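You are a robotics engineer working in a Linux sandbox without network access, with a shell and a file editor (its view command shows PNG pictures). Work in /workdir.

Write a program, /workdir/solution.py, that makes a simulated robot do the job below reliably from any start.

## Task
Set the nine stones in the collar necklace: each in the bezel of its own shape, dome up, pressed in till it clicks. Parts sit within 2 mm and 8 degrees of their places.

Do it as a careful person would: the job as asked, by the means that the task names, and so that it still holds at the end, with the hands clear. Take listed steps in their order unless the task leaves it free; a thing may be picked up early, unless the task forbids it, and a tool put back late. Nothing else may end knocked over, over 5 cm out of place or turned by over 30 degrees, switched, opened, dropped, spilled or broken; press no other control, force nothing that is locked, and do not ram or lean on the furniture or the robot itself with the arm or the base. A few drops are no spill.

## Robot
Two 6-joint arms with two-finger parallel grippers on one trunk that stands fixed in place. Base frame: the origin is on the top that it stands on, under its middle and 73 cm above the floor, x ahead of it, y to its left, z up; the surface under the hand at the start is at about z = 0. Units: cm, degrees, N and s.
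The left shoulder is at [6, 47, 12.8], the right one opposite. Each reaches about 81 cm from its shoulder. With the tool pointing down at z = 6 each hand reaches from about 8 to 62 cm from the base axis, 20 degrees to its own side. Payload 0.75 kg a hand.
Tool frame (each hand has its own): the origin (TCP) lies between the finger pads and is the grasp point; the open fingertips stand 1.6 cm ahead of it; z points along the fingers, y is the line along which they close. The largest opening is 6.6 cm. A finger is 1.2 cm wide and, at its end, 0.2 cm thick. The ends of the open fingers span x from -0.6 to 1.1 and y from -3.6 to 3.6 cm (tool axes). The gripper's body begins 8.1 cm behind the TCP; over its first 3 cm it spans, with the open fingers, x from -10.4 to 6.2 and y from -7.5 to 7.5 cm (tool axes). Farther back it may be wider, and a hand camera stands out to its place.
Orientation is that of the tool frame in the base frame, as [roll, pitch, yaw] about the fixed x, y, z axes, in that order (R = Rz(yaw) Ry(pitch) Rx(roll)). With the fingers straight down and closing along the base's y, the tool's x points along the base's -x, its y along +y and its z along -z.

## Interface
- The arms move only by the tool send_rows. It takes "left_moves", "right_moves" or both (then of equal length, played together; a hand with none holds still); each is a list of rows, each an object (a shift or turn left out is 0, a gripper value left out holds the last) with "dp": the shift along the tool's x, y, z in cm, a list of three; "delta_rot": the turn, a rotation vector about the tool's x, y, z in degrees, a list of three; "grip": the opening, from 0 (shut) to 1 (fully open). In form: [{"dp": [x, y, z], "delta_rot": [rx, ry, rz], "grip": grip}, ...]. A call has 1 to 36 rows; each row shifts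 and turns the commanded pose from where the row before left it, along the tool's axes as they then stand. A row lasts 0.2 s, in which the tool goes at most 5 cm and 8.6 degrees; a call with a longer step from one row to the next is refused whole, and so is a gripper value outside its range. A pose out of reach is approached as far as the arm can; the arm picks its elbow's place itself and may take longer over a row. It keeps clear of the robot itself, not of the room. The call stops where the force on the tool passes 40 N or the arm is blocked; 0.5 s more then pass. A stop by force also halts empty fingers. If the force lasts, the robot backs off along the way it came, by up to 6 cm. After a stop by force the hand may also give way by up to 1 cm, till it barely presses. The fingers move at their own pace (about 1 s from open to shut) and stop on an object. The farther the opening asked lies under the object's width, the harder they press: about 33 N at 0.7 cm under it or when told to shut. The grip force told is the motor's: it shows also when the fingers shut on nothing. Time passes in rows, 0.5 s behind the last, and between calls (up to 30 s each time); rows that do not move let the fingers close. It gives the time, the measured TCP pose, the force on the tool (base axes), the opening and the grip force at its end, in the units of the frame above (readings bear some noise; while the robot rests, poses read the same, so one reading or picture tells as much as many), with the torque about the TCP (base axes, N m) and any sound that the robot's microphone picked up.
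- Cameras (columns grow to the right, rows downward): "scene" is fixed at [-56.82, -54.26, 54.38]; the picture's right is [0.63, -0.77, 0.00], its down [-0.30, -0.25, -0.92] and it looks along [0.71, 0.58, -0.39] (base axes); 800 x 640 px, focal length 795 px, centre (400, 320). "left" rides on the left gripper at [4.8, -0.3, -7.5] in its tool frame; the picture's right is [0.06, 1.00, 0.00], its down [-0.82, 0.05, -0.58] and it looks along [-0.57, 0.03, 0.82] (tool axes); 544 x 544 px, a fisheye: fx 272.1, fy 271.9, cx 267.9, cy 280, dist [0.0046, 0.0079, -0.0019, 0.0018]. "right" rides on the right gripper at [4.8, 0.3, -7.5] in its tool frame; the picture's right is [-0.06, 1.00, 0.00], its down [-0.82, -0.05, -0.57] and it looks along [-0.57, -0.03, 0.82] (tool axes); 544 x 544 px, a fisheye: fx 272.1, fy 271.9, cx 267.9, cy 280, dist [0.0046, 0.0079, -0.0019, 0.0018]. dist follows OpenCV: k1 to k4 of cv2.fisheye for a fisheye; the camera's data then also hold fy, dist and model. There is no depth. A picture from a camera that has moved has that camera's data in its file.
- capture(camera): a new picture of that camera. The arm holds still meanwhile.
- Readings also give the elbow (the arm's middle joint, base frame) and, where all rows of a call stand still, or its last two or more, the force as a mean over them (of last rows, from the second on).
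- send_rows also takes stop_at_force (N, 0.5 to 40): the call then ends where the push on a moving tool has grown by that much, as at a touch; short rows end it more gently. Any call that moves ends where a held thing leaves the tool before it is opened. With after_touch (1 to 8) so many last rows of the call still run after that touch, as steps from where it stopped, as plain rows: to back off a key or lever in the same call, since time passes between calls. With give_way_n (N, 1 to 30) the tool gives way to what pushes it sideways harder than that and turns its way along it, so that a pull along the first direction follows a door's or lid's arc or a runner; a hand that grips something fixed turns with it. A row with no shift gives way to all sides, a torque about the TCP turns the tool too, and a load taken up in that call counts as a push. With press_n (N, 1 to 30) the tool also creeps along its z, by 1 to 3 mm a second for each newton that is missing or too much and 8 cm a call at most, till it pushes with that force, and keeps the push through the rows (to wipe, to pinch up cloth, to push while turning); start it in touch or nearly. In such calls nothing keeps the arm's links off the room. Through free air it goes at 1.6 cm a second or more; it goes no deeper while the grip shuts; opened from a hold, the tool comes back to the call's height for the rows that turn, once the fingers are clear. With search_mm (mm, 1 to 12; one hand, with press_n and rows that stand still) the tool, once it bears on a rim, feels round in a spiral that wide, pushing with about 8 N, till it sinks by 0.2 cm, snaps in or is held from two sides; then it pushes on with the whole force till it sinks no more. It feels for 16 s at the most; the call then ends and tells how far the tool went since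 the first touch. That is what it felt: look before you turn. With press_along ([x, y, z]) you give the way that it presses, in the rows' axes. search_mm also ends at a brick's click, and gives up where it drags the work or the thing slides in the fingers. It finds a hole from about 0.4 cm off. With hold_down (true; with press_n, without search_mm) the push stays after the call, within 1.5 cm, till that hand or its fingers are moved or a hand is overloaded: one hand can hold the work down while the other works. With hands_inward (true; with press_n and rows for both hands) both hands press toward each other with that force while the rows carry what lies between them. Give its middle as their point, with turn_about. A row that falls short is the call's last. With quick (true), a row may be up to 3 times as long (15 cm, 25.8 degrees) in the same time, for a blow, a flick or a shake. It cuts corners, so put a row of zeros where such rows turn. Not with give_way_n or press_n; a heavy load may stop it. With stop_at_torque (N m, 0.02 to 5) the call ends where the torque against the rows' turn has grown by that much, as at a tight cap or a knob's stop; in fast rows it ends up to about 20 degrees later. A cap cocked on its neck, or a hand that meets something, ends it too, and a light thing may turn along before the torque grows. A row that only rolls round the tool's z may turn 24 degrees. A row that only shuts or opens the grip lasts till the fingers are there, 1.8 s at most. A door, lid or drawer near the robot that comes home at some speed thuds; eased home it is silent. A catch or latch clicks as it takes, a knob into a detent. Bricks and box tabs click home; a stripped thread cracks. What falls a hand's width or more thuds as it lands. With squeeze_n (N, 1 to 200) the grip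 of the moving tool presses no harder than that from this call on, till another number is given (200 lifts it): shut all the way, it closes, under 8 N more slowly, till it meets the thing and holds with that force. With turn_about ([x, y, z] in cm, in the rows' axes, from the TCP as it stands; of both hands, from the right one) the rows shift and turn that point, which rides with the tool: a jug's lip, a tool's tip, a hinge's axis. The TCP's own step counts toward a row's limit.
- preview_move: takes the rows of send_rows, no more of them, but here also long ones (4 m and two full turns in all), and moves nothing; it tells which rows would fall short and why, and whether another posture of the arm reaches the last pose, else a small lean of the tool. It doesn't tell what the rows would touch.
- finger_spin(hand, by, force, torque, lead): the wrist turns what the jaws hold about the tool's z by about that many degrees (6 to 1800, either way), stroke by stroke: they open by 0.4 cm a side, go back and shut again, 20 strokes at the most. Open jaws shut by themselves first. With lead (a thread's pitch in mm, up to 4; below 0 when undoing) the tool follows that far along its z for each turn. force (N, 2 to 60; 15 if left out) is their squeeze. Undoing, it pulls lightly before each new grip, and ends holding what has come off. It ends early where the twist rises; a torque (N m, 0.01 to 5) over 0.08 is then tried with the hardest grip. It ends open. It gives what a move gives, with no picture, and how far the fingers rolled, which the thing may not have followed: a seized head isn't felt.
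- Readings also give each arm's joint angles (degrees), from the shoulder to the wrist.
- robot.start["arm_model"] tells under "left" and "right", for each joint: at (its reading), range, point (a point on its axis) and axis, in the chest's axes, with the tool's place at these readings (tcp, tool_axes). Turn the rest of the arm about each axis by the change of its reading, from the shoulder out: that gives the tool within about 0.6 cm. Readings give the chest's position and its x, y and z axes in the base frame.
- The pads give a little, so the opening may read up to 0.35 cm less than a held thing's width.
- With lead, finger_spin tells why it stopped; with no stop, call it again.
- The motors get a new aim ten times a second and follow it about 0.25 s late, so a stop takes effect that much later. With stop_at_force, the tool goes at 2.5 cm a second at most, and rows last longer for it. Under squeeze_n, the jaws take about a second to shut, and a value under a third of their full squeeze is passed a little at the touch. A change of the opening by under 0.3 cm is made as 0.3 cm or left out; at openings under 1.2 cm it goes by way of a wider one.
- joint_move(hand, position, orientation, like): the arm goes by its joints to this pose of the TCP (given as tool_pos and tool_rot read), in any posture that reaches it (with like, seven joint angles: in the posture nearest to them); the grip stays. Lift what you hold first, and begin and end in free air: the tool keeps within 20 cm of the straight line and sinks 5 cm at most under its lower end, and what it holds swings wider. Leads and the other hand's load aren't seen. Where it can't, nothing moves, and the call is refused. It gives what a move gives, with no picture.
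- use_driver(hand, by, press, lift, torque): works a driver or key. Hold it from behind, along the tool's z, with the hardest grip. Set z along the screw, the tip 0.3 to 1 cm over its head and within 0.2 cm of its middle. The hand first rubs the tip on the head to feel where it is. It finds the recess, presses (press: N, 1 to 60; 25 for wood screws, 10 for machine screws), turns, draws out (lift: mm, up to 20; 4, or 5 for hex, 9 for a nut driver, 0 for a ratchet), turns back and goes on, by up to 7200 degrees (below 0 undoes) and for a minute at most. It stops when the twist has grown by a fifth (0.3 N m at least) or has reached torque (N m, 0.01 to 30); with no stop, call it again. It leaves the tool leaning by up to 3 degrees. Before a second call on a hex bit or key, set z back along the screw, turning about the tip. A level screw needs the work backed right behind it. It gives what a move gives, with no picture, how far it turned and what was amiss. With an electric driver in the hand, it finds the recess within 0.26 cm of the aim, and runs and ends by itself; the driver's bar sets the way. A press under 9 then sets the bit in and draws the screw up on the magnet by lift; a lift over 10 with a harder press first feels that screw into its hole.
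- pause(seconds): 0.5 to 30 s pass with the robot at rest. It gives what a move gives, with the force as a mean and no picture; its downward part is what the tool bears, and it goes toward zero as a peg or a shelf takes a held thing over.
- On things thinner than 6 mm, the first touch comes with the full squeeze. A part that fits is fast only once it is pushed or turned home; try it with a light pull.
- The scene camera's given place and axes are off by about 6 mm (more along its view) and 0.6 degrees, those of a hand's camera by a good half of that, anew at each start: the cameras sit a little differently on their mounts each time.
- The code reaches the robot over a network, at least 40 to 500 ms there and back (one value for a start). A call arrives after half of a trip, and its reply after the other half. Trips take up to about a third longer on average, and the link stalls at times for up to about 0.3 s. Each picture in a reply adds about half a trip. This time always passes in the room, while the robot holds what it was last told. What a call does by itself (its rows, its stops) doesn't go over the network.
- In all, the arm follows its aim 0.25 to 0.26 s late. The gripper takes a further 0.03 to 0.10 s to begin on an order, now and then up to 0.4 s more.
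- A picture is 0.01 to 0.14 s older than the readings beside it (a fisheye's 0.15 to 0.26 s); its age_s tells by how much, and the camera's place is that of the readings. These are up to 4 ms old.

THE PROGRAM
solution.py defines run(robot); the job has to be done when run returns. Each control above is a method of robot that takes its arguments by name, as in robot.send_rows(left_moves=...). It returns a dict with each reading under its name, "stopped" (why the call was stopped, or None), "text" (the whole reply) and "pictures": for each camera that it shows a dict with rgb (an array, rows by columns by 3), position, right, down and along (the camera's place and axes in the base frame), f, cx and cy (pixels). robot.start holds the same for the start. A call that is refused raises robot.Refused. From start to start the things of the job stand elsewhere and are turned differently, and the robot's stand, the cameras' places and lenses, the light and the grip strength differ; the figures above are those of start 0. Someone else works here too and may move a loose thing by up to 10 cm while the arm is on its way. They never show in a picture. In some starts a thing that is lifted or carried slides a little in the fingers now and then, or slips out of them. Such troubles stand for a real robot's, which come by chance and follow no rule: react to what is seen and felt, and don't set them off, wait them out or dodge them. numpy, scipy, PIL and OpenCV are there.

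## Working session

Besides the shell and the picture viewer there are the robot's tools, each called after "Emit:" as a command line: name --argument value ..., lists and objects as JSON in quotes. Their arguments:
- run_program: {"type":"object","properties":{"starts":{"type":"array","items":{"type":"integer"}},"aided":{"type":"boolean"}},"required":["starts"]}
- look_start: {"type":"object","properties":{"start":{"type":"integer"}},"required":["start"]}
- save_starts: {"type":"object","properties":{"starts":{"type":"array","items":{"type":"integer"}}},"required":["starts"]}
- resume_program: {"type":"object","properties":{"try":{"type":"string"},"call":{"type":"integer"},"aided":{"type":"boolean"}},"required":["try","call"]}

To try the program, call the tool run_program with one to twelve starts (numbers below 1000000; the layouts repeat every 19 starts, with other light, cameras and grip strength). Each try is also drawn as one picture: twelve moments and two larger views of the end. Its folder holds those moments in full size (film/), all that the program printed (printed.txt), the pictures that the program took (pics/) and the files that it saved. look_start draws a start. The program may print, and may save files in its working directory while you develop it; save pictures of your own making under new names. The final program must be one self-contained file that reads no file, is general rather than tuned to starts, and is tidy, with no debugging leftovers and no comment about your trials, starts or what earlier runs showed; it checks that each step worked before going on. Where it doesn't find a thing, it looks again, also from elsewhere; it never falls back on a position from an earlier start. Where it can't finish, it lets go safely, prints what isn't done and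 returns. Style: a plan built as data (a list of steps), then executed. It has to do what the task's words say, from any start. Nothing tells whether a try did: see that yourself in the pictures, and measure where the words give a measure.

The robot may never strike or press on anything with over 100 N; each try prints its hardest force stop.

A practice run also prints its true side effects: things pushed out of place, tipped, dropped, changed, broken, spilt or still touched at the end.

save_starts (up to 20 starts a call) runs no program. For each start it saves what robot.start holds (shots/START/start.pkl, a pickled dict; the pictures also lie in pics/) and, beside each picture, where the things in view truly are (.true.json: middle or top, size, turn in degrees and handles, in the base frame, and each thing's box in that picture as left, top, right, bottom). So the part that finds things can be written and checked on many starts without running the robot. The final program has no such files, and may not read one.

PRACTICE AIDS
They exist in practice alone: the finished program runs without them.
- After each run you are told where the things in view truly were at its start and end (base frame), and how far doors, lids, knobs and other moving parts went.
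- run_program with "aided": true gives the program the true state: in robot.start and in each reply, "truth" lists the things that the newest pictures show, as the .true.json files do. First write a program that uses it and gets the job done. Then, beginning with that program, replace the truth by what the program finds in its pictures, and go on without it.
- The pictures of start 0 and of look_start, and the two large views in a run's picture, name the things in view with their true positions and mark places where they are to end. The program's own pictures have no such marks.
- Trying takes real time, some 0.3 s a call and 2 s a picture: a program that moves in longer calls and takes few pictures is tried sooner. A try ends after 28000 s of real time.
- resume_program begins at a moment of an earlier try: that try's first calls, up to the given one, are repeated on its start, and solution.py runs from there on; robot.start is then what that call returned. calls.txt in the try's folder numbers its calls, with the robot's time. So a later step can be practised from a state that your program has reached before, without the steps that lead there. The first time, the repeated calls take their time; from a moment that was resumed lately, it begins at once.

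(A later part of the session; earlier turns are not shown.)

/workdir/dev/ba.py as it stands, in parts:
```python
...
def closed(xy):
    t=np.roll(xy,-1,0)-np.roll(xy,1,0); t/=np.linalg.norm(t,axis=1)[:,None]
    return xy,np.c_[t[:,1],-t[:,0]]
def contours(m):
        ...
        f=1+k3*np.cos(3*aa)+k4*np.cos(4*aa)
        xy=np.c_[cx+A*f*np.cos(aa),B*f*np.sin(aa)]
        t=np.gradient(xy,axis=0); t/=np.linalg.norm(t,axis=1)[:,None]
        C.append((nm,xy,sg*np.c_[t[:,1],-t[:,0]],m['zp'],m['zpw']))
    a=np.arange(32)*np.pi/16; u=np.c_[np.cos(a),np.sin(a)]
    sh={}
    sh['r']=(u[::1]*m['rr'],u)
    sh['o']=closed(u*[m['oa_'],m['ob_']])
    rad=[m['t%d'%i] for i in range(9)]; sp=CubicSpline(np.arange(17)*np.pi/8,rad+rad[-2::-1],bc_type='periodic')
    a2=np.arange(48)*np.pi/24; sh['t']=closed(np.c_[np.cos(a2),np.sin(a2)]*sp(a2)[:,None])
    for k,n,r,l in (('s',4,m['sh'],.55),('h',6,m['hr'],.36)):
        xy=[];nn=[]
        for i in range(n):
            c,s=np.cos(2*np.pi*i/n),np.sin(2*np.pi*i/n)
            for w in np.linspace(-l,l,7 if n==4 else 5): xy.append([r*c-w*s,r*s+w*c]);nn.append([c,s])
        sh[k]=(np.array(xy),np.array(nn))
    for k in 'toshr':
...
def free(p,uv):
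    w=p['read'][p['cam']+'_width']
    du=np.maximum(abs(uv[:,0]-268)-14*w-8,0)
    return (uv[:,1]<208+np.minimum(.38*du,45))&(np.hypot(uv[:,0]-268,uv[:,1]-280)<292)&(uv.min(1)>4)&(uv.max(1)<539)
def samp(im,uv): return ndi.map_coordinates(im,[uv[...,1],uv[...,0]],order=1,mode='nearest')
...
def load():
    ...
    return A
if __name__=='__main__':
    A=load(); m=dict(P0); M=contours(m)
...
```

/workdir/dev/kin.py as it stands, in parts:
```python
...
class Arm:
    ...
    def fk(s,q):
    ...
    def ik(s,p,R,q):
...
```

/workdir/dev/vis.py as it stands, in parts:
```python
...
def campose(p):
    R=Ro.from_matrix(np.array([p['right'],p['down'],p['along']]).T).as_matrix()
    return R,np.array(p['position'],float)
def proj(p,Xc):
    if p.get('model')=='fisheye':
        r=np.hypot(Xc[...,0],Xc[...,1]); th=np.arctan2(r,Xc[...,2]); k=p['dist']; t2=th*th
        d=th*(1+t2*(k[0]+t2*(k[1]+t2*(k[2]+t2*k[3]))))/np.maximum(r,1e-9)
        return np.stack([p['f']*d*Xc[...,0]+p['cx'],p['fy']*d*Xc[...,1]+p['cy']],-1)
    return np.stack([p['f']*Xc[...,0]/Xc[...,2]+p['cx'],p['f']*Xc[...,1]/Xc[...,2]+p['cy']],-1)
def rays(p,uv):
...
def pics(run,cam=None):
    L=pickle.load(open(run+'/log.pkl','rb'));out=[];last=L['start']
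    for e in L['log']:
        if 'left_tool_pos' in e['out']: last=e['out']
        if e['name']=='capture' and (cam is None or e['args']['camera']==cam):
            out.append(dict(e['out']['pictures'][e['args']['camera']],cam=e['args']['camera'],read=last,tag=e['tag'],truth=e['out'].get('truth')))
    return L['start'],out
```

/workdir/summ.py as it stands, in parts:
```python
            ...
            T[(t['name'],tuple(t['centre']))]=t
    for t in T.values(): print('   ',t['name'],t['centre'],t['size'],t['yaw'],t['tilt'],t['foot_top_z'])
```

View /workdir/v/m.png

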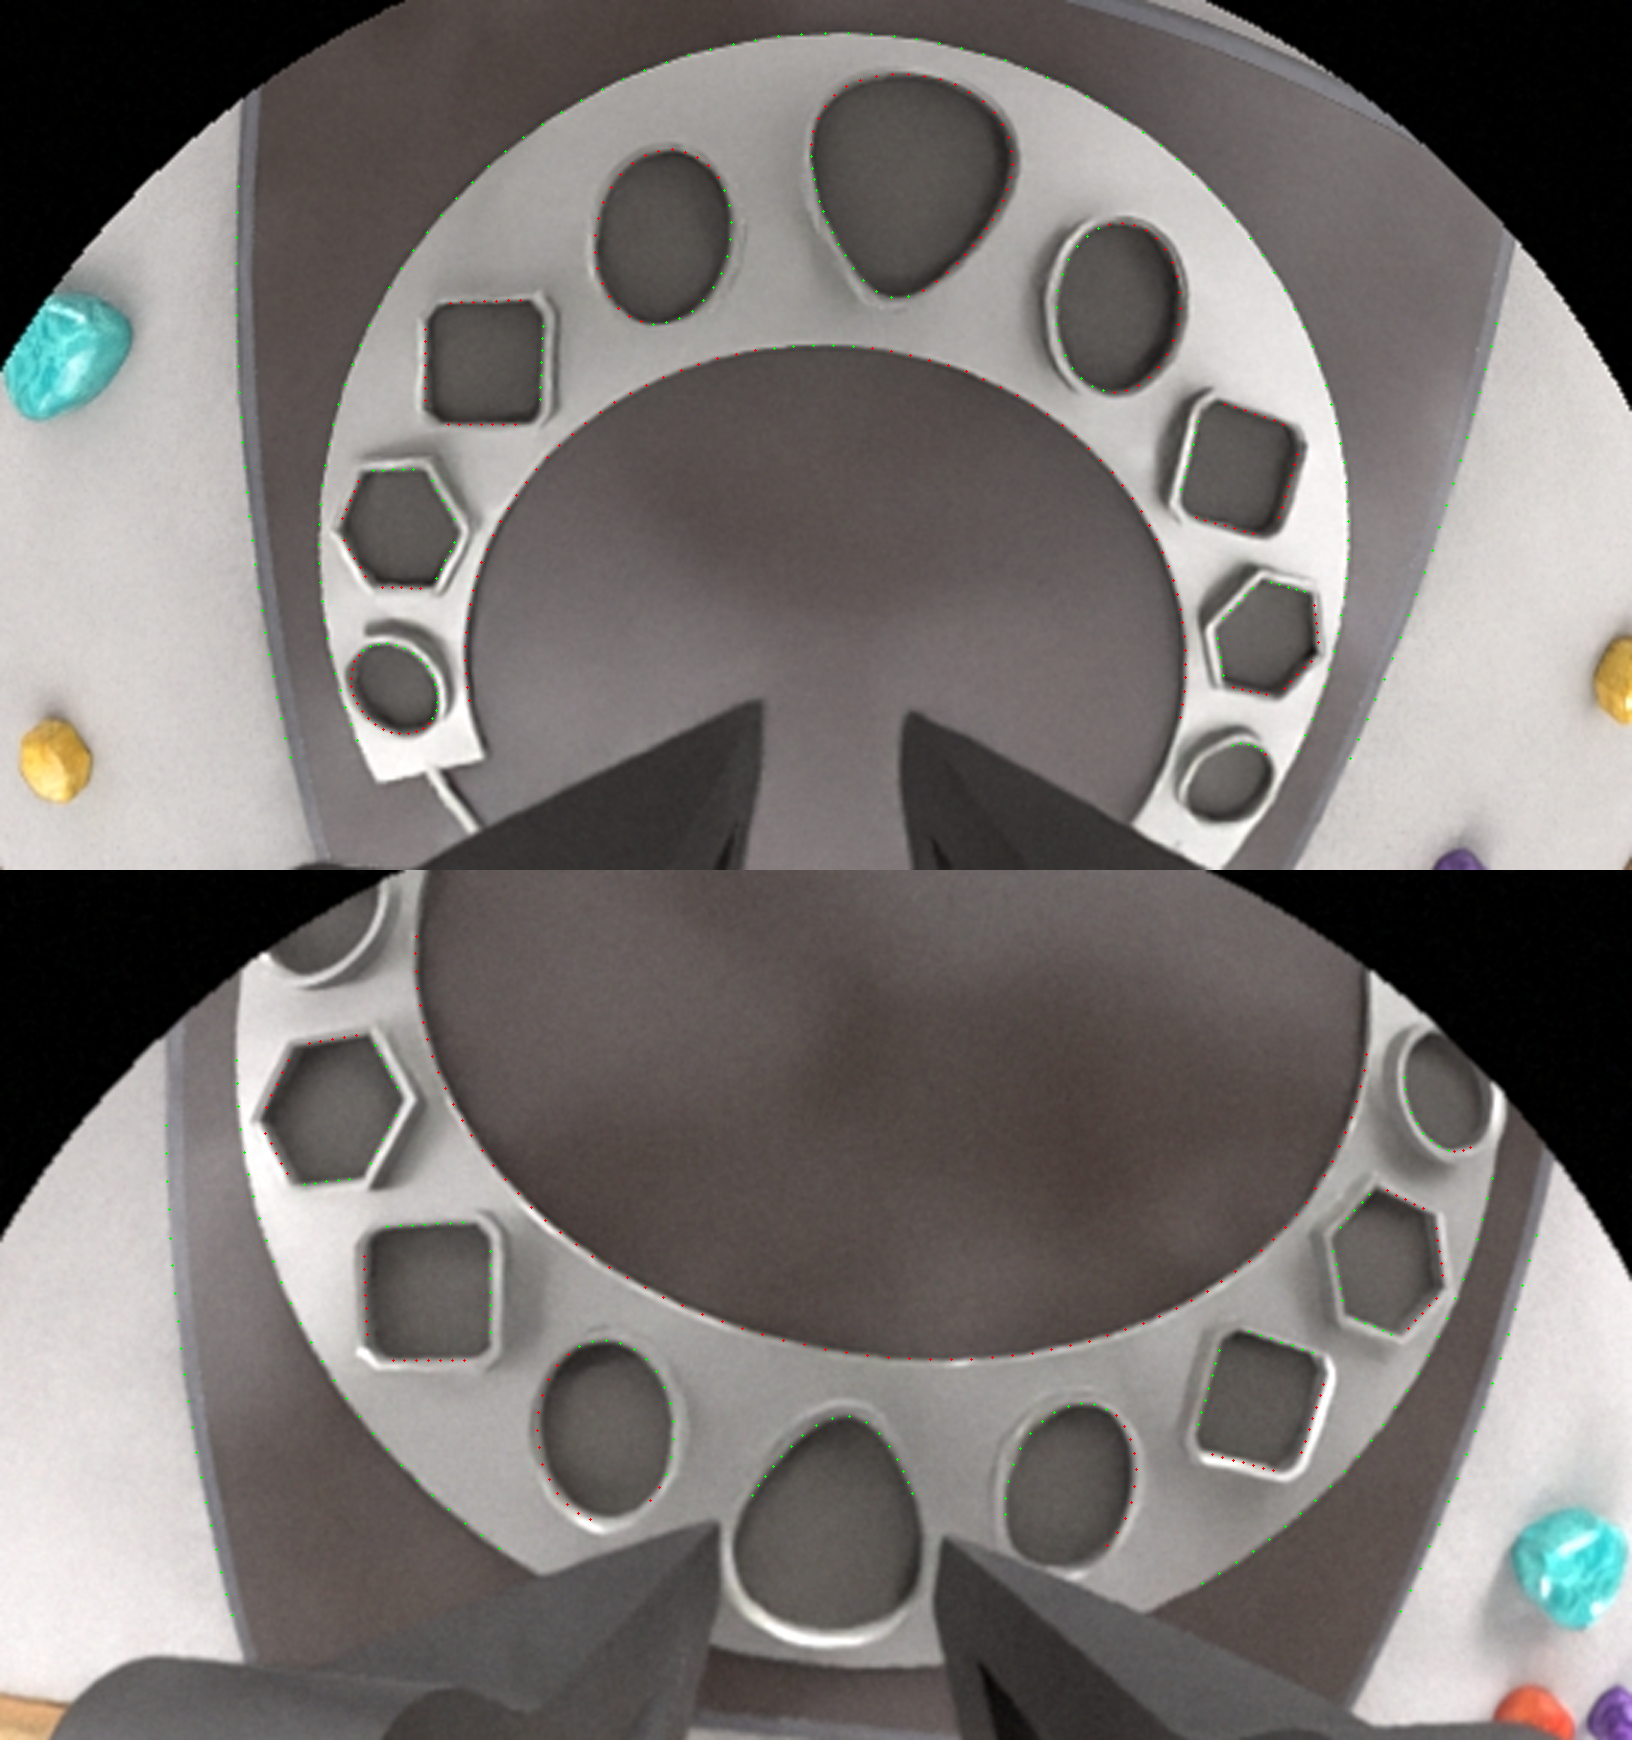

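```bash
cd /workdir/dev; cat > cal.py <<'E'
from ba import *
from kin import Arm
A=load(); m,poses=pickle.load(open('ba1.pkl','rb'))
for p,(R,t) in zip(A,poses): p['R'],p['t']=R,t
for run in ('005_start7','005_start26'):
  for h in ('left','right'):
    P=[p for p in A if p['run']==run and p['cam']==h]
    P=[p for i,p in enumerate(P) if i!=4 and not (run=='005_start26' and h=='left' and i==0)]
    arm=Arm(P[0]['start'],h)
    for p in P:
        o=p['read']; p['pr']=np.array(o[h+'_tool_pos']); p['Rr']=Ro.from_euler('xyz',o[h+'_tool_rot'],degrees=True).as_matrix()
        p['q']=arm.ik(p['pr'],p['Rr'],np.array(o[h+'_joint angles'])[arm.IDX])
    Rc=Ro.from_matrix(np.mean([p['Rr'].T@campose(p)[0] for p in P],0)).as_matrix(); tc=np.mean([p['Rr'].T@(campose(p)[1]-p['pr']) for p in P],0)
    print(run,h,'mount',tc,Ro.from_matrix(Rc).as_rotvec(degrees=True))
    for mode in ('joint','joint+base','rigid'):
        def res(x,pr=True):
            out=[]
            for p in P:
                a,B,_=arm.fk(p['q']+x[:6]*(mode!='rigid'))
                if mode=='rigid':
                    B=Ro.from_rotvec(x[3:6],degrees=True).as_matrix()@B; a=a+x[:3]
                if mode=='joint+base': a=a+x[12:15]
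                R=B@Ro.from_rotvec(x[9:12],degrees=True).as_matrix()@Rc; t=a+B@(tc+x[6:9])
                out.append(np.r_[(p['t']+p['c']-t)/.04,Ro.from_matrix(p['R']@R.T).as_rotvec(degrees=True)/.2])
            if not pr: return np.array(out)*np.r_[[.04]*3,[.2]*3]
            return np.r_[np.ravel(out),x[:6]/3,x[6:9]/.5,x[9:12]/(.4 if mode!='rigid' else 3),x[12:]/1]
        x=opt.least_squares(res,np.zeros(15)).x
        r=res(x,False); print('  ',mode,x.round(2),'rms',r.std(0).round(2))
        if mode=='joint+base' and run=='005_start7': print(r.round(2))
E
python3 cal.py
```

```text
005_start7 left mount [ 4.799 -0.282 -7.47 ] [-28.086 -26.46   83.629]
   joint [-0.05  0.12 -0.33  0.33  0.47  2.93  0.62 -0.29 -0.5   0.61 -0.22 -0.04  0.    0.    0.  ] rms [0.02 0.04 0.02 0.12 0.11 0.03]
   joint+base [-0.4   0.34 -0.46  0.33  0.38  2.59  0.62 -0.32 -0.12  0.61 -0.22 -0.03 -0.29 -0.03  0.49] rms [0.02 0.03 0.02 0.12 0.11 0.03]
[[ 0.02  0.04 -0.02 -0.22 -0.07 -0.  ]
 [-0.02 -0.04  0.03  0.04 -0.04  0.05]
 [ 0.01  0.03 -0.   -0.06  0.18  0.05]
 [-0.02 -0.04  0.02  0.22 -0.19 -0.03]
 [ 0.04  0.02 -0.01  0.    0.05 -0.01]
 [-0.02  0.02 -0.    0.07 -0.02 -0.  ]
 [ 0.01 -0.02 -0.02  0.01  0.04 -0.05]
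 [-0.03 -0.02 -0.    0.04 -0.13 -0.  ]]
   rigid [-0.06 -0.02  0.58  0.14  0.38  1.91  0.61 -0.4   0.01  0.67 -0.21 -1.21  0.    0.    0.  ] rms [0.02 0.04 0.02 0.14 0.11 0.03]
005_start7 right mount [ 4.804  0.271 -7.508] [-26.83  -28.524  90.208]
   joint [ 1.54 -0.48 -0.12 -0.98 -2.    0.   -0.14 -0.23  0.58  0.5  -0.23  0.01  0.    0.    0.  ] rms [0.09 0.05 0.05 0.14 0.17 0.03]
   joint+base [-0.09  0.33 -0.92 -0.93 -2.03 -1.61 -0.15 -0.1   0.06  0.5  -0.23 -0.02 -1.33  0.15 -0.28] rms [0.02 0.01 0.02 0.14 0.17 0.03]
[[ 0.02  0.01  0.    0.06 -0.19 -0.05]
 [-0.01 -0.02 -0.03  0.13  0.03  0.03]
 [ 0.04  0.    0.01  0.04  0.28 -0.03]
 [-0.04  0.01  0.06 -0.33 -0.25 -0.01]
 [-0.01 -0.   -0.02  0.02 -0.2  -0.02]
 [ 0.03  0.01 -0.01 -0.09  0.11  0.02]
 [-0.01  0.01  0.01  0.01 -0.02  0.  ]
 [-0.01 -0.01 -0.01  0.08  0.04  0.05]]
   rigid [-0.56  1.08 -0.    2.08 -1.77  0.78 -0.21 -0.26  0.14  0.71 -0.46 -1.07  0.    0.    0.  ] rms [0.05 0.05 0.03 0.19 0.28 0.09]
005_start26 left mount [ 4.783 -0.287 -7.471] [-28.077 -26.419  83.613]
   joint [-0.05  0.17 -0.27  0.32  0.37  2.9  -0.28 -0.29 -0.03 -0.07 -0.28 -0.04  0.    0.    0.  ] rms [0.03 0.01 0.03 0.05 0.12 0.04]
   joint+base [ 0.28  0.45 -0.55  0.33  0.36  3.22 -0.27 -0.27 -0.06 -0.07 -0.28 -0.04  0.22  0.2   0.05] rms [0.02 0.01 0.03 0.05 0.12 0.04]
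   rigid [-0.06 -0.02  0.    0.14  0.37  1.83 -0.29 -0.38 -0.02 -0.05 -0.28 -1.25  0.    0.    0.  ] rms [0.04 0.01 0.03 0.05 0.12 0.03]
005_start26 right mount [ 4.796  0.291 -7.496] [-26.869 -28.511  90.155]
   joint [ 1.61 -0.29 -0.11 -1.07 -2.11  0.43 -0.22 -0.23  0.5  -0.02 -0.03  0.02  0.    0.    0.  ] rms [0.1  0.04 0.05 0.09 0.17 0.04]
   joint+base [-0.06  0.55 -0.94 -1.02 -2.15 -1.22 -0.23 -0.1  -0.06 -0.02 -0.03 -0.02 -1.36  0.15 -0.31] rms [0.02 0.02 0.03 0.09 0.17 0.04]
   rigid [-0.58  1.11 -0.17  1.98 -1.81  0.6  -0.3  -0.24  0.05  0.17 -0.24 -0.92  0.    0.    0.  ] rms [0.06 0.03 0.04 0.21 0.27 0.09]
```

```bash
cd /workdir/dev; cat > cal2.py <<'E'
from ba import *
from kin import Arm
A=load(); m,poses=pickle.load(open('ba1.pkl','rb'))
for p,(R,t) in zip(A,poses): p['R'],p['t']=R,t
OUT=[]
for run in ('005_start7','005_start26'):
  st,ALL=pics('../runs/'+run)
  for h in ('left','right'):
    P=[p for p in A if p['run']==run and p['cam']==h]
    P=[p for i,p in enumerate(P) if i!=4 and not (run=='005_start26' and h=='left' and i==0)]
    Q=[p for p in ALL if p['cam']==h]
    arm=Arm(st,h)
    for p in P+Q:
        o=p['read']; p['pr']=np.array(o[h+'_tool_pos']); p['Rr']=Ro.from_euler('xyz',o[h+'_tool_rot'],degrees=True).as_matrix()
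        p['q']=arm.ik(p['pr'],p['Rr'],np.array(o[h+'_joint angles'])[arm.IDX])
    Rc=Ro.from_matrix(np.mean([p['Rr'].T@campose(p)[0] for p in P],0)).as_matrix(); tc=np.mean([p['Rr'].T@(campose(p)[1]-p['pr']) for p in P],0)
    def f(x,p):
        a,B,_=arm.fk(p['q']+x[:6]); a=a+x[12:15]
        return B@Ro.from_rotvec(x[9:12],degrees=True).as_matrix()@Rc,a+B@(tc+x[6:9])
    def res(x):
        out=[]
        for p in P:
            R,t=f(x,p)
            out.append(np.r_[(p['t']+p['c']-t)/.04,Ro.from_matrix(p['R']@R.T).as_rotvec(degrees=True)/.2])
        return np.r_[np.ravel(out),x[:6]/[1,.7,1,3,3,3],x[6:9]/.5,x[9:12]/.4,x[12:]/1]
    x=opt.least_squares(res,np.zeros(15)).x
    for p in Q:
        p['R'],p['t']=f(x,p); p['Rm']=Ro.from_rotvec(x[9:12],degrees=True).as_matrix()@Rc; p['tm']=tc+x[6:9]; p['run']=run; p['T']=st['truth']; OUT.append(p)
pickle.dump(OUT,open('calpics.pkl','wb'))
E
python3 cal2.py
cat > st.py <<'E'
from ba import *
S0=dict(h1=.8,top=.3,pw=2.,ch=0.0,dr=0.,do=0.,ds=0.,dh=0.,dt=0.,sc=.3,hc=.1,tx=0.)
TR=np.array([1.731,1.507,1.296,1.241,1.303,1.463,1.615,1.658,1.648])
def outline(k,m):
    a=np.arange(48)*np.pi/24; u=np.c_[np.cos(a),np.sin(a)]
    if k=='r': return u*(.85+m['dr'])
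    if k=='o': return u*(np.array([1.25,.9])+m['do'])
    if k=='t':
        rad=list(TR); xy=u*CubicSpline(np.arange(17)*np.pi/8,rad+rad[-2::-1],bc_type='periodic')(a)[:,None]
        xy,n=closed(xy); return xy+n*(m['dt']-.045)+[m['tx'],0]
    n,r,c=(4,.9+m['ds'],m['sc']) if k=='s' else (6,.95+m['dh'],m['hc'])
    out=[]
    for i in range(n):
        b=2*np.pi*(i+.5)/n
        for w in np.linspace(-1,1,5)*np.pi/n: out.append((r-c)/np.cos(np.pi/n)*np.array([np.cos(b),np.sin(b)])+c*np.array([np.cos(b+w),np.sin(b+w)]))
    return np.array(out)
def solid(k,m):
    o=outline(k,m); V=[np.c_[o,0*o[:,0]]]
    for a in np.radians([0,15,30,45,60,75,90]):
        V.append(np.c_[o*(m['top']+(1-m['top'])*max(np.cos(a),0)**(2/m['pw'])),0*o[:,0]+m['h1']+(1.4-m['h1'])*np.sin(a)**(2/m['pw'])])
    return np.vstack(V)
CH=np.array([[1,-1,0],[.577,.577,-1.155]]).T*.707
def rim(p,V,R,t):
    uv=proj(p,(V-t)@R); hull=cv2.convexHull(uv.astype(np.float32),returnPoints=False)[:,0]
    a=hull; b=np.roll(hull,-1); L=np.linalg.norm(uv[b]-uv[a],axis=1); cum=np.r_[0,np.cumsum(L)]
    s=np.arange(0,cum[-1],2.); i=np.searchsorted(cum,s,'right')-1; f=(s-cum[i])/L[i]
    tg=(uv[b]-uv[a])[i]/L[i,None]; N=np.c_[tg[:,1],-tg[:,0]]
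    c=uv[a[i]]*(1-f[:,None])+uv[b[i]]*f[:,None]
    N*=np.sign(((c-c.mean(0))*N).sum(1))[:,None]
    return a[i],b[i],f[:,None],c,N
def edges(p,c,N,rng,lum=0):
    if 'ch' not in p: p['ch']=p['rgb'].astype(np.float32)@CH
    s=np.arange(-rng-2,rng+2.01,.25); tg=np.c_[-N[:,1],N[:,0]]
    prof=np.stack([sum(samp(p['ch'][...,j],c[:,None]+N[:,None]*s[:,None]+k*tg[:,None]) for k in (-.8,0,.8))/3 for j in range(2)],-1)
    cin=np.median(prof[:,0],0); d=cin-prof[:,-1]; con=np.linalg.norm(d,axis=1); d/=con[:,None]+1e-6
    g=-ndi.gaussian_filter1d((prof*d[:,None]).sum(2),3,axis=1,order=1)*4
    i=g[:,8:-8].argmax(1)+8; r=np.arange(len(i))
    a,b,cc=g[r,i-1],g[r,i],g[r,i+1]
    off=s[i]+.25*np.clip(.5*(a-cc)/np.minimum(a-2*b+cc,-1e-6),-1,1)
    return off,(b>3)&(abs(off)<rng)
def place(V,x): return V@Ro.from_euler('z',x[3],degrees=True).as_matrix().T+x[:3]
def obs():
    O=[]
    for p in pickle.load(open('calpics.pkl','rb')):
        for t in p['T']:
            if 'stone' not in t['name']: continue
            c=np.array(t['centre']); uv=proj(p,(c-p['t'])@p['R']); d=np.linalg.norm(c-p['t'])
            ring=uv+np.array([[1,1],[1,-1],[-1,1],[-1,-1]])*272*1.3/d
            w=p['read'][p['cam']+'_width']
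            if d<24 and (free(p,ring).all() or (w>6 and abs(uv[0]-268)<45 and 100<uv[1]<280)):
                O.append(dict(p=p,k=t['name'][0],x=np.r_[c[:2],t['foot_top_z'][0],t['yaw']+90],t=t,d=d))
    return O
def fitstone(o,m,ranges=(7,4,2.5,2),zs=.05):
    p=o['p']; V=solid(o['k'],m); x=o['x'].copy()
    for rng in ranges:
        a,b,f,c,N=rim(p,place(V,x),p['R'],p['t']); off,ok=edges(p,c,N,rng); e=c+N*off[:,None]
        W=(V[a]*(1-f)+V[b]*f)
        F=lambda x:((proj(p,(place(W,x)-p['t'])@p['R'])-e)*N).sum(1)[ok]
        s=opt.least_squares(lambda x:np.r_[F(x),(x[2]-o['t']['foot_top_z'][0])/zs,(x[3]-o['t']['yaw']-90)/20],x,loss='cauchy',f_scale=rng*.25); x=s.x
    return x,(a,b,f,e,N,ok),F(x)
if __name__=='__main__':
    O=obs(); print(len(O)); m=dict(S0); keys=[k for k in m if k not in('ch','tx')]
    for it in range(5):
        H=np.diag([1/.3**2]*len(keys)); g=np.array([(S0[k]-m[k])/.3**2 for k in keys]); rs=[]
        for o in O:
            o['x'],(a,b,f,e,N,ok),r=fitstone(o,m,(7,4,2.5,2) if it==0 else (2,2),zs=.002); p=o['p']
            def F(x,m):
                V=solid(o['k'],m); return ((proj(p,(place(V[a]*(1-f)+V[b]*f,x)-p['t'])@p['R'])-e)*N).sum(1)[ok]
            r=F(o['x'],m); Ap=np.stack([(F(o['x']+1e-4*v,m)-r)/1e-4 for v in np.eye(4)[[0,1,3]]],1)
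            B=np.stack([(F(o['x'],dict(m,**{k:m[k]+1e-4}))-r)/1e-4 for k in keys],1); w=1/(1+(r/.5)**2)
            Hpp=Ap.T@(Ap*w[:,None])+1e-3*np.eye(3); Hpb=Ap.T@(B*w[:,None]); K=np.linalg.solve(Hpp,Hpb)
            H+=B.T@(B*w[:,None])-Hpb.T@K; g-=B.T@(w*r)-K.T@(Ap.T@(w*r)); rs.append(np.median(abs(r)))
        for k,v in zip(keys,np.linalg.solve(H,g)): m[k]+=v
        print(np.mean(rs),{k:round(float(v),3) for k,v in m.items()})
    pickle.dump(m,open('stone.pkl','wb'))
    for o in O:
        if o['p']['tag']==o['t']['name'] and o['d']<14:
            x,_,r=fitstone(o,m,(2,2),zs=10); t=o['t']
            x0=np.r_[t['centre'][:2],t['foot_top_z'][0],t['yaw']+90]
            print(o['p']['run'],o['p']['cam'],o['k'],round(o['d'],1),o['x']-x0,x-x0,np.median(abs(r)).round(2))
E
python3 st.py
```

```text
85
0.2415029149577873 {'h1': 0.904, 'top': 0.474, 'pw': 1.561, 'ch': 0.0, 'dr': -0.01, 'do': -0.008, 'ds': -0.009, 'dh': -0.007, 'dt': -0.014, 'sc': 0.313, 'hc': 0.103, 'tx': 0.0}
0.22576269134709845 {'h1': 0.933, 'top': 0.518, 'pw': 1.413, 'ch': 0.0, 'dr': -0.014, 'do': -0.011, 'ds': -0.011, 'dh': -0.01, 'dt': -0.02, 'sc': 0.322, 'hc': 0.097, 'tx': 0.0}
0.22296339272752608 {'h1': 0.935, 'top': 0.508, 'pw': 1.416, 'ch': 0.0, 'dr': -0.014, 'do': -0.012, 'ds': -0.013, 'dh': -0.011, 'dt': -0.022, 'sc': 0.324, 'hc': 0.092, 'tx': 0.0}
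0.22364384691307923 {'h1': 0.942, 'top': 0.51, 'pw': 1.398, 'ch': 0.0, 'dr': -0.016, 'do': -0.013, 'ds': -0.014, 'dh': -0.012, 'dt': -0.023, 'sc': 0.323, 'hc': 0.085, 'tx': 0.0}
0.22360189929882554 {'h1': 0.943, 'top': 0.505, 'pw': 1.399, 'ch': 0.0, 'dr': -0.016, 'do': -0.014, 'ds': -0.014, 'dh': -0.013, 'dt': -0.024, 'sc': 0.323, 'hc': 0.082, 'tx': 0.0}
005_start7 left o 12.8 [ 0.015 -0.037 -0.     0.811] [ 0.051 -0.064 -0.092  0.927] 0.22
005_start7 left s 13.0 [-0.072 -0.142  0.     0.333] [-0.119 -0.097  0.12   0.377] 0.2
005_start7 left h 12.7 [ 0.012 -0.1    0.     0.444] [-0.043 -0.056  0.12   0.142] 0.25
005_start7 left r 12.8 [ 0.021 -0.056 -0.    19.848] [-0.039 -0.002  0.171 38.876] 0.16
005_start7 right t 11.6 [ 0.029  0.044 -0.     0.93 ] [0.028 0.044 0.001 0.933] 0.25
005_start7 right o 11.6 [ 0.004  0.124  0.    -1.226] [-0.002  0.121  0.013 -1.135] 0.19
005_start7 right s 11.6 [-0.04   0.002 -0.    -0.633] [-0.041  0.002  0.001 -0.627] 0.23
005_start7 right h 11.6 [-0.017 -0.    -0.    -0.099] [-0.001  0.015 -0.055 -0.223] 0.18
005_start7 right r 11.7 [ 0.019  0.108 -0.    -2.793] [ 0.063  0.14  -0.131 -2.992] 0.29
005_start26 left o 12.0 [ 0.181 -0.131 -0.     1.598] [ 0.218 -0.158 -0.098  1.304] 0.18
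005_start26 left s 12.0 [ 0.265 -0.016  0.     0.878] [0.214 0.043 0.177 0.152] 0.17
005_start26 left h 11.9 [ 0.252 -0.069  0.    -0.239] [ 0.25  -0.067  0.006 -0.153] 0.41
005_start26 left r 12.0 [ 0.236 -0.059  0.    -6.445] [ 0.236 -0.059 -0.004 -4.023] 0.3
005_start26 right t 11.4 [0.016 0.102 0.    0.78 ] [-0.02   0.069  0.092  0.532] 0.26
005_start26 right o 11.7 [0.039 0.114 0.    0.241] [ 0.022  0.102  0.047 -0.026] 0.24
005_start26 right s 11.7 [-0.045  0.021  0.    -1.419] [-0.067  0.003  0.069 -0.932] 0.22
005_start26 right h 11.5 [-0.037 -0.004  0.    -0.206] [-0.074 -0.03   0.112 -0.323] 0.12
005_start26 right r 11.6 [ 0.026  0.134 -0.     5.24 ] [ 0.039  0.143 -0.038  9.104] 0.26
```

```bash
cd /workdir/dev; cat > fg.py <<'E'
from ba import *
P=pickle.load(open('calpics.pkl','rb'))
def fedges(p,Fp,tm,Rm,rng):
    w=p['read'][p['cam']+'_width']; X=[];T=[];C=[]
    for sg in (-1,1):
        V=(Fp+[0,w/2,0])*[1,sg,1]
        for (i,j),fs in (((0,2),np.linspace(.06,.95,24)),((0,1),np.linspace(.2,.8,8)),((1,3),np.linspace(.06,.95,24))):
            for f in fs: X.append(V[i]*(1-f)+V[j]*f); T.append(V[j]-V[i]); C.append(sg*(1 if j==2 else -1))
    return np.array(X),np.array(T),np.array(C)
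def measure(p,Fp,tm,rng):
    X,T,C=fedges(p,Fp,tm,p['Rm'],rng); uv=proj(p,(X-tm)@p['Rm']); tg=proj(p,(X+.001*T-tm)@p['Rm'])-uv; tg/=np.linalg.norm(tg,axis=1)[:,None]
    N=np.c_[tg[:,1],-tg[:,0]]*C[:,None]
    s=np.arange(-rng-1,rng+1.01,.25); G=p['rgb'].astype(np.float32).mean(2)
    prof=sum(samp(G,uv[:,None]+N[:,None]*s[:,None]+k*tg[:,None]) for k in (-1,0,1))/3
    g=ndi.gaussian_filter1d(prof,3,axis=1,order=1)*4
    i=g[:,4:-4].argmax(1)+4; r=np.arange(len(i)); a,b,c=g[r,i-1],g[r,i],g[r,i+1]
    off=s[i]+.25*np.clip(.5*(a-c)/np.minimum(a-2*b+c,-1e-6),-1,1)
    return uv+N*off[:,None],N,(b>8)&(abs(off)<rng)
if __name__=='__main__':
    p=[p for p in P if p['run']=='005_start26' and p['cam']=='left'][12]
    def back(uv,y):
        d=p['Rm']@rays(p,uv); X=p['tm']+d*(y-p['tm'][1])/d[1]; return X
    for uv,y in (((186.5,216),-3.3),((188,241),-3.3),((139,390),-3.3),((365.5,226.5),3.3),((361,248),3.3),((402,395),3.3),((120,232+5),-5)): print(back(uv,y))
    Fp=np.array([[.5,0,1.6],[-.45,0,1.6],[.95,1.7,-.7],[-1.3,0,-3]])
    Fp[2]=back((120,242),-5)*[1,-1,1]-[0,3.3,0]; Fp[3]=back((139,390),-3.3)*[1,0,1]
    Fp[0]=back((186.5,216),-3.3)*[1,0,1];Fp[1]=back((188,241),-3.3)*[1,0,1]
    keys=sorted({(p['run'],p['cam']) for p in P}); TM=np.array([[q for q in P if (q['run'],q['cam'])==k][0]['tm'] for k in keys]); TM0=TM.copy()
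    Q=[p for p in P if p['read'][p['cam']+'_width']>1]
    for rng in (12,8,5,3,2,2):
        Ms=[measure(p,Fp,TM[keys.index((p['run'],p['cam']))],rng) for p in Q]
        def res(x,pr=True):
            F=x[:12].reshape(4,3); T=x[12:].reshape(-1,3); out=[]
            for p,(e,N,ok) in zip(Q,Ms):
                tm=T[keys.index((p['run'],p['cam']))]
                out.append(((proj(p,(fedges(p,F,tm,0,0)[0]-tm)@p['Rm'])-e)*N).sum(1)[ok])
            if not pr: return out
            return np.r_[np.concatenate(out),((T-TM0)*[10,10,.1]).ravel(),(F[:2,2]-1.6)*300,(F[2,1]-1.7)*100,(F[3,2]+3)*100]
        x=opt.least_squares(res,np.r_[Fp.ravel(),TM.ravel()],loss='soft_l1',f_scale=rng*.2,max_nfev=12).x
        Fp=x[:12].reshape(4,3);TM=x[12:].reshape(-1,3); print(np.median(abs(np.concatenate(res(x,False)))),Fp.ravel())
    print(keys,TM,TM0)
    print([(p['read'][p['cam']+'_width'],np.median(abs(r)).round(2)) for p,r in zip(Q,res(x,False))][:16])
    pickle.dump((Fp,dict(zip(keys,TM))),open('fing.pkl','wb'))
E
python3 fg.py | sed 's/np.float64//g'
```

```text
[ 0.756 -3.3    1.576]
[-0.239 -3.3    1.49 ]
[-1.102 -3.3   -4.418]
[0.847 3.3   1.379]
[-0.027  3.3    1.299]
[-1.234  3.3   -4.297]
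[ 0.9   -5.    -0.476]
0.25837583394805363 [ 0.906 -0.01   1.602 -0.12  -0.022  1.598  1.304  1.695 -1.278 -1.971  0.524 -3.065]
0.21673361337432007 [ 0.914  0.     1.602 -0.114 -0.015  1.598  1.479  1.7   -1.674 -1.775  0.447 -3.   ]
0.20486558878916553 [ 0.884  0.004  1.602 -0.14  -0.017  1.598  1.483  1.7   -1.763 -1.8    0.446 -3.   ]
0.20088277361808338 [ 0.884  0.004  1.603 -0.139 -0.017  1.597  1.489  1.7   -1.781 -1.799  0.446 -3.   ]
0.1984872028905665 [ 0.882  0.005  1.606 -0.14  -0.017  1.594  1.493  1.7   -1.795 -1.799  0.446 -3.   ]
0.19804012384181946 [ 0.882  0.005  1.606 -0.14  -0.017  1.594  1.493  1.7   -1.795 -1.799  0.446 -3.   ]
[('005_start26', 'left'), ('005_start26', 'right'), ('005_start7', 'left'), ('005_start7', 'right')] [[ 4.516 -0.574 -7.407]
 [ 4.544  0.137 -7.166]
 [ 5.428 -0.574 -7.978]
 [ 4.656  0.136 -7.3  ]] [[ 4.509 -0.553 -7.522]
 [ 4.562  0.184 -7.535]
 [ 5.421 -0.592 -7.587]
 [ 4.653  0.163 -7.433]]
[(6.6, (0.11)), (6.6, (0.15)), (1.87, (0.24)), (1.87, (0.27)), (1.87, (0.34)), (3.96, (0.18)), (1.87, (0.24)), (1.87, (0.22)), (2.66, (0.22)), (6.6, (0.1)), (6.6, (0.11)), (6.6, (0.15)), (6.6, (0.14)), (6.6, (0.13)), (6.6, (0.1)), (6.6, (0.31))]
```

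```bash
cd /workdir/dev; cat > col.py <<'E'
from vis import *
import collections
D=collections.defaultdict(list); W=[]
for i in range(19):
    s=pickle.load(open(f'../shots/{i}/start.pkl','rb'))
    for c in ('scene','left','right'):
        im=s['pictures'][c]['rgb']; hsv=cv2.cvtColor(im.astype(np.float32)/255,cv2.COLOR_RGB2HSV)
        for t in json.load(open(f'../shots/{i}/pics/000_{c}.true.json'))['things']:
            if 'stone' in t['name']:
                b=t['box']; u,v=(b[0]+b[2])//2,(b[1]+b[3])//2
                if min(u,v)<5 or u>im.shape[1]-5: continue
                x=hsv[v-2:v+3,u-2:u+3].reshape(-1,3).copy(); x[:,0]=(x[:,0]+40)%360-40
                D[t['name']].append(np.median(x,0))
        if c!='scene':
            x=hsv[260:320,220:310].reshape(-1,3); W.append(np.r_[np.percentile(x[:,0],[2,50,98]),np.percentile(x[:,1],[50,99])])
for k,v in D.items():
    v=np.array(v); print(k,len(v)); print(np.percentile(v,[0,5,10,50,95,100],axis=0).T)
print(np.percentile(W,[0,10,50,90,100],axis=0).T)
E
python3 col.py
```

```text
Traceback (most recent call last):
  File "/workdir/dev/col.py", line 10, in <module>
    b=t['box']; u,v=(b[0]+b[2])//2,(b[1]+b[3])//2
      ~^^^^^^^
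KeyError: 'box'
```

```bash
cd /workdir/dev; sed -i "s/if 'stone' in t\['name'\]:/if 'stone' in t['name'] and 'box' in t:/" col.py; python3 col.py
```

```text
teardrop stone 50
[[160.    174.497 175.078 179.346 184.1   186.708]
 [  0.419   0.471   0.508   0.578   0.639   0.774]
 [  0.008   0.609   0.645   0.831   0.963   1.   ]]
oval stone 91
[[  0.      5.952   6.522   9.615  12.842 240.   ]
 [  0.      0.5     0.541   0.692   0.756   0.781]
 [  0.      0.275   0.6     0.824   0.996   1.   ]]
square stone 80
[[  0.    222.711 223.665 225.431 229.377 240.   ]
 [  0.      0.455   0.49    0.605   0.676   1.   ]
 [  0.      0.385   0.471   0.676   0.879   0.953]]
hexagonal stone 91
[[ 0.     0.    38.4   43.862 57.881 60.   ]
 [ 0.     0.269  0.471  0.614  0.719  1.   ]
 [ 0.     0.004  0.631  0.882  1.     1.   ]]
round stone 88
[[  0.    240.    258.572 269.762 279.328 284.681]
 [  0.      0.329   0.393   0.448   0.534   1.   ]
 [  0.      0.005   0.399   0.582   0.851   0.914]]
[[  0.     27.199  32.128  34.956  39.6  ]
 [ 30.508  31.619  33.849  37.137  41.538]
 [ 31.765  33.753  36.758  59.999 348.   ]
 [  0.315   0.352   0.414   0.478   0.511]
 [  0.352   0.384   0.45    0.517   0.56 ]]
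```

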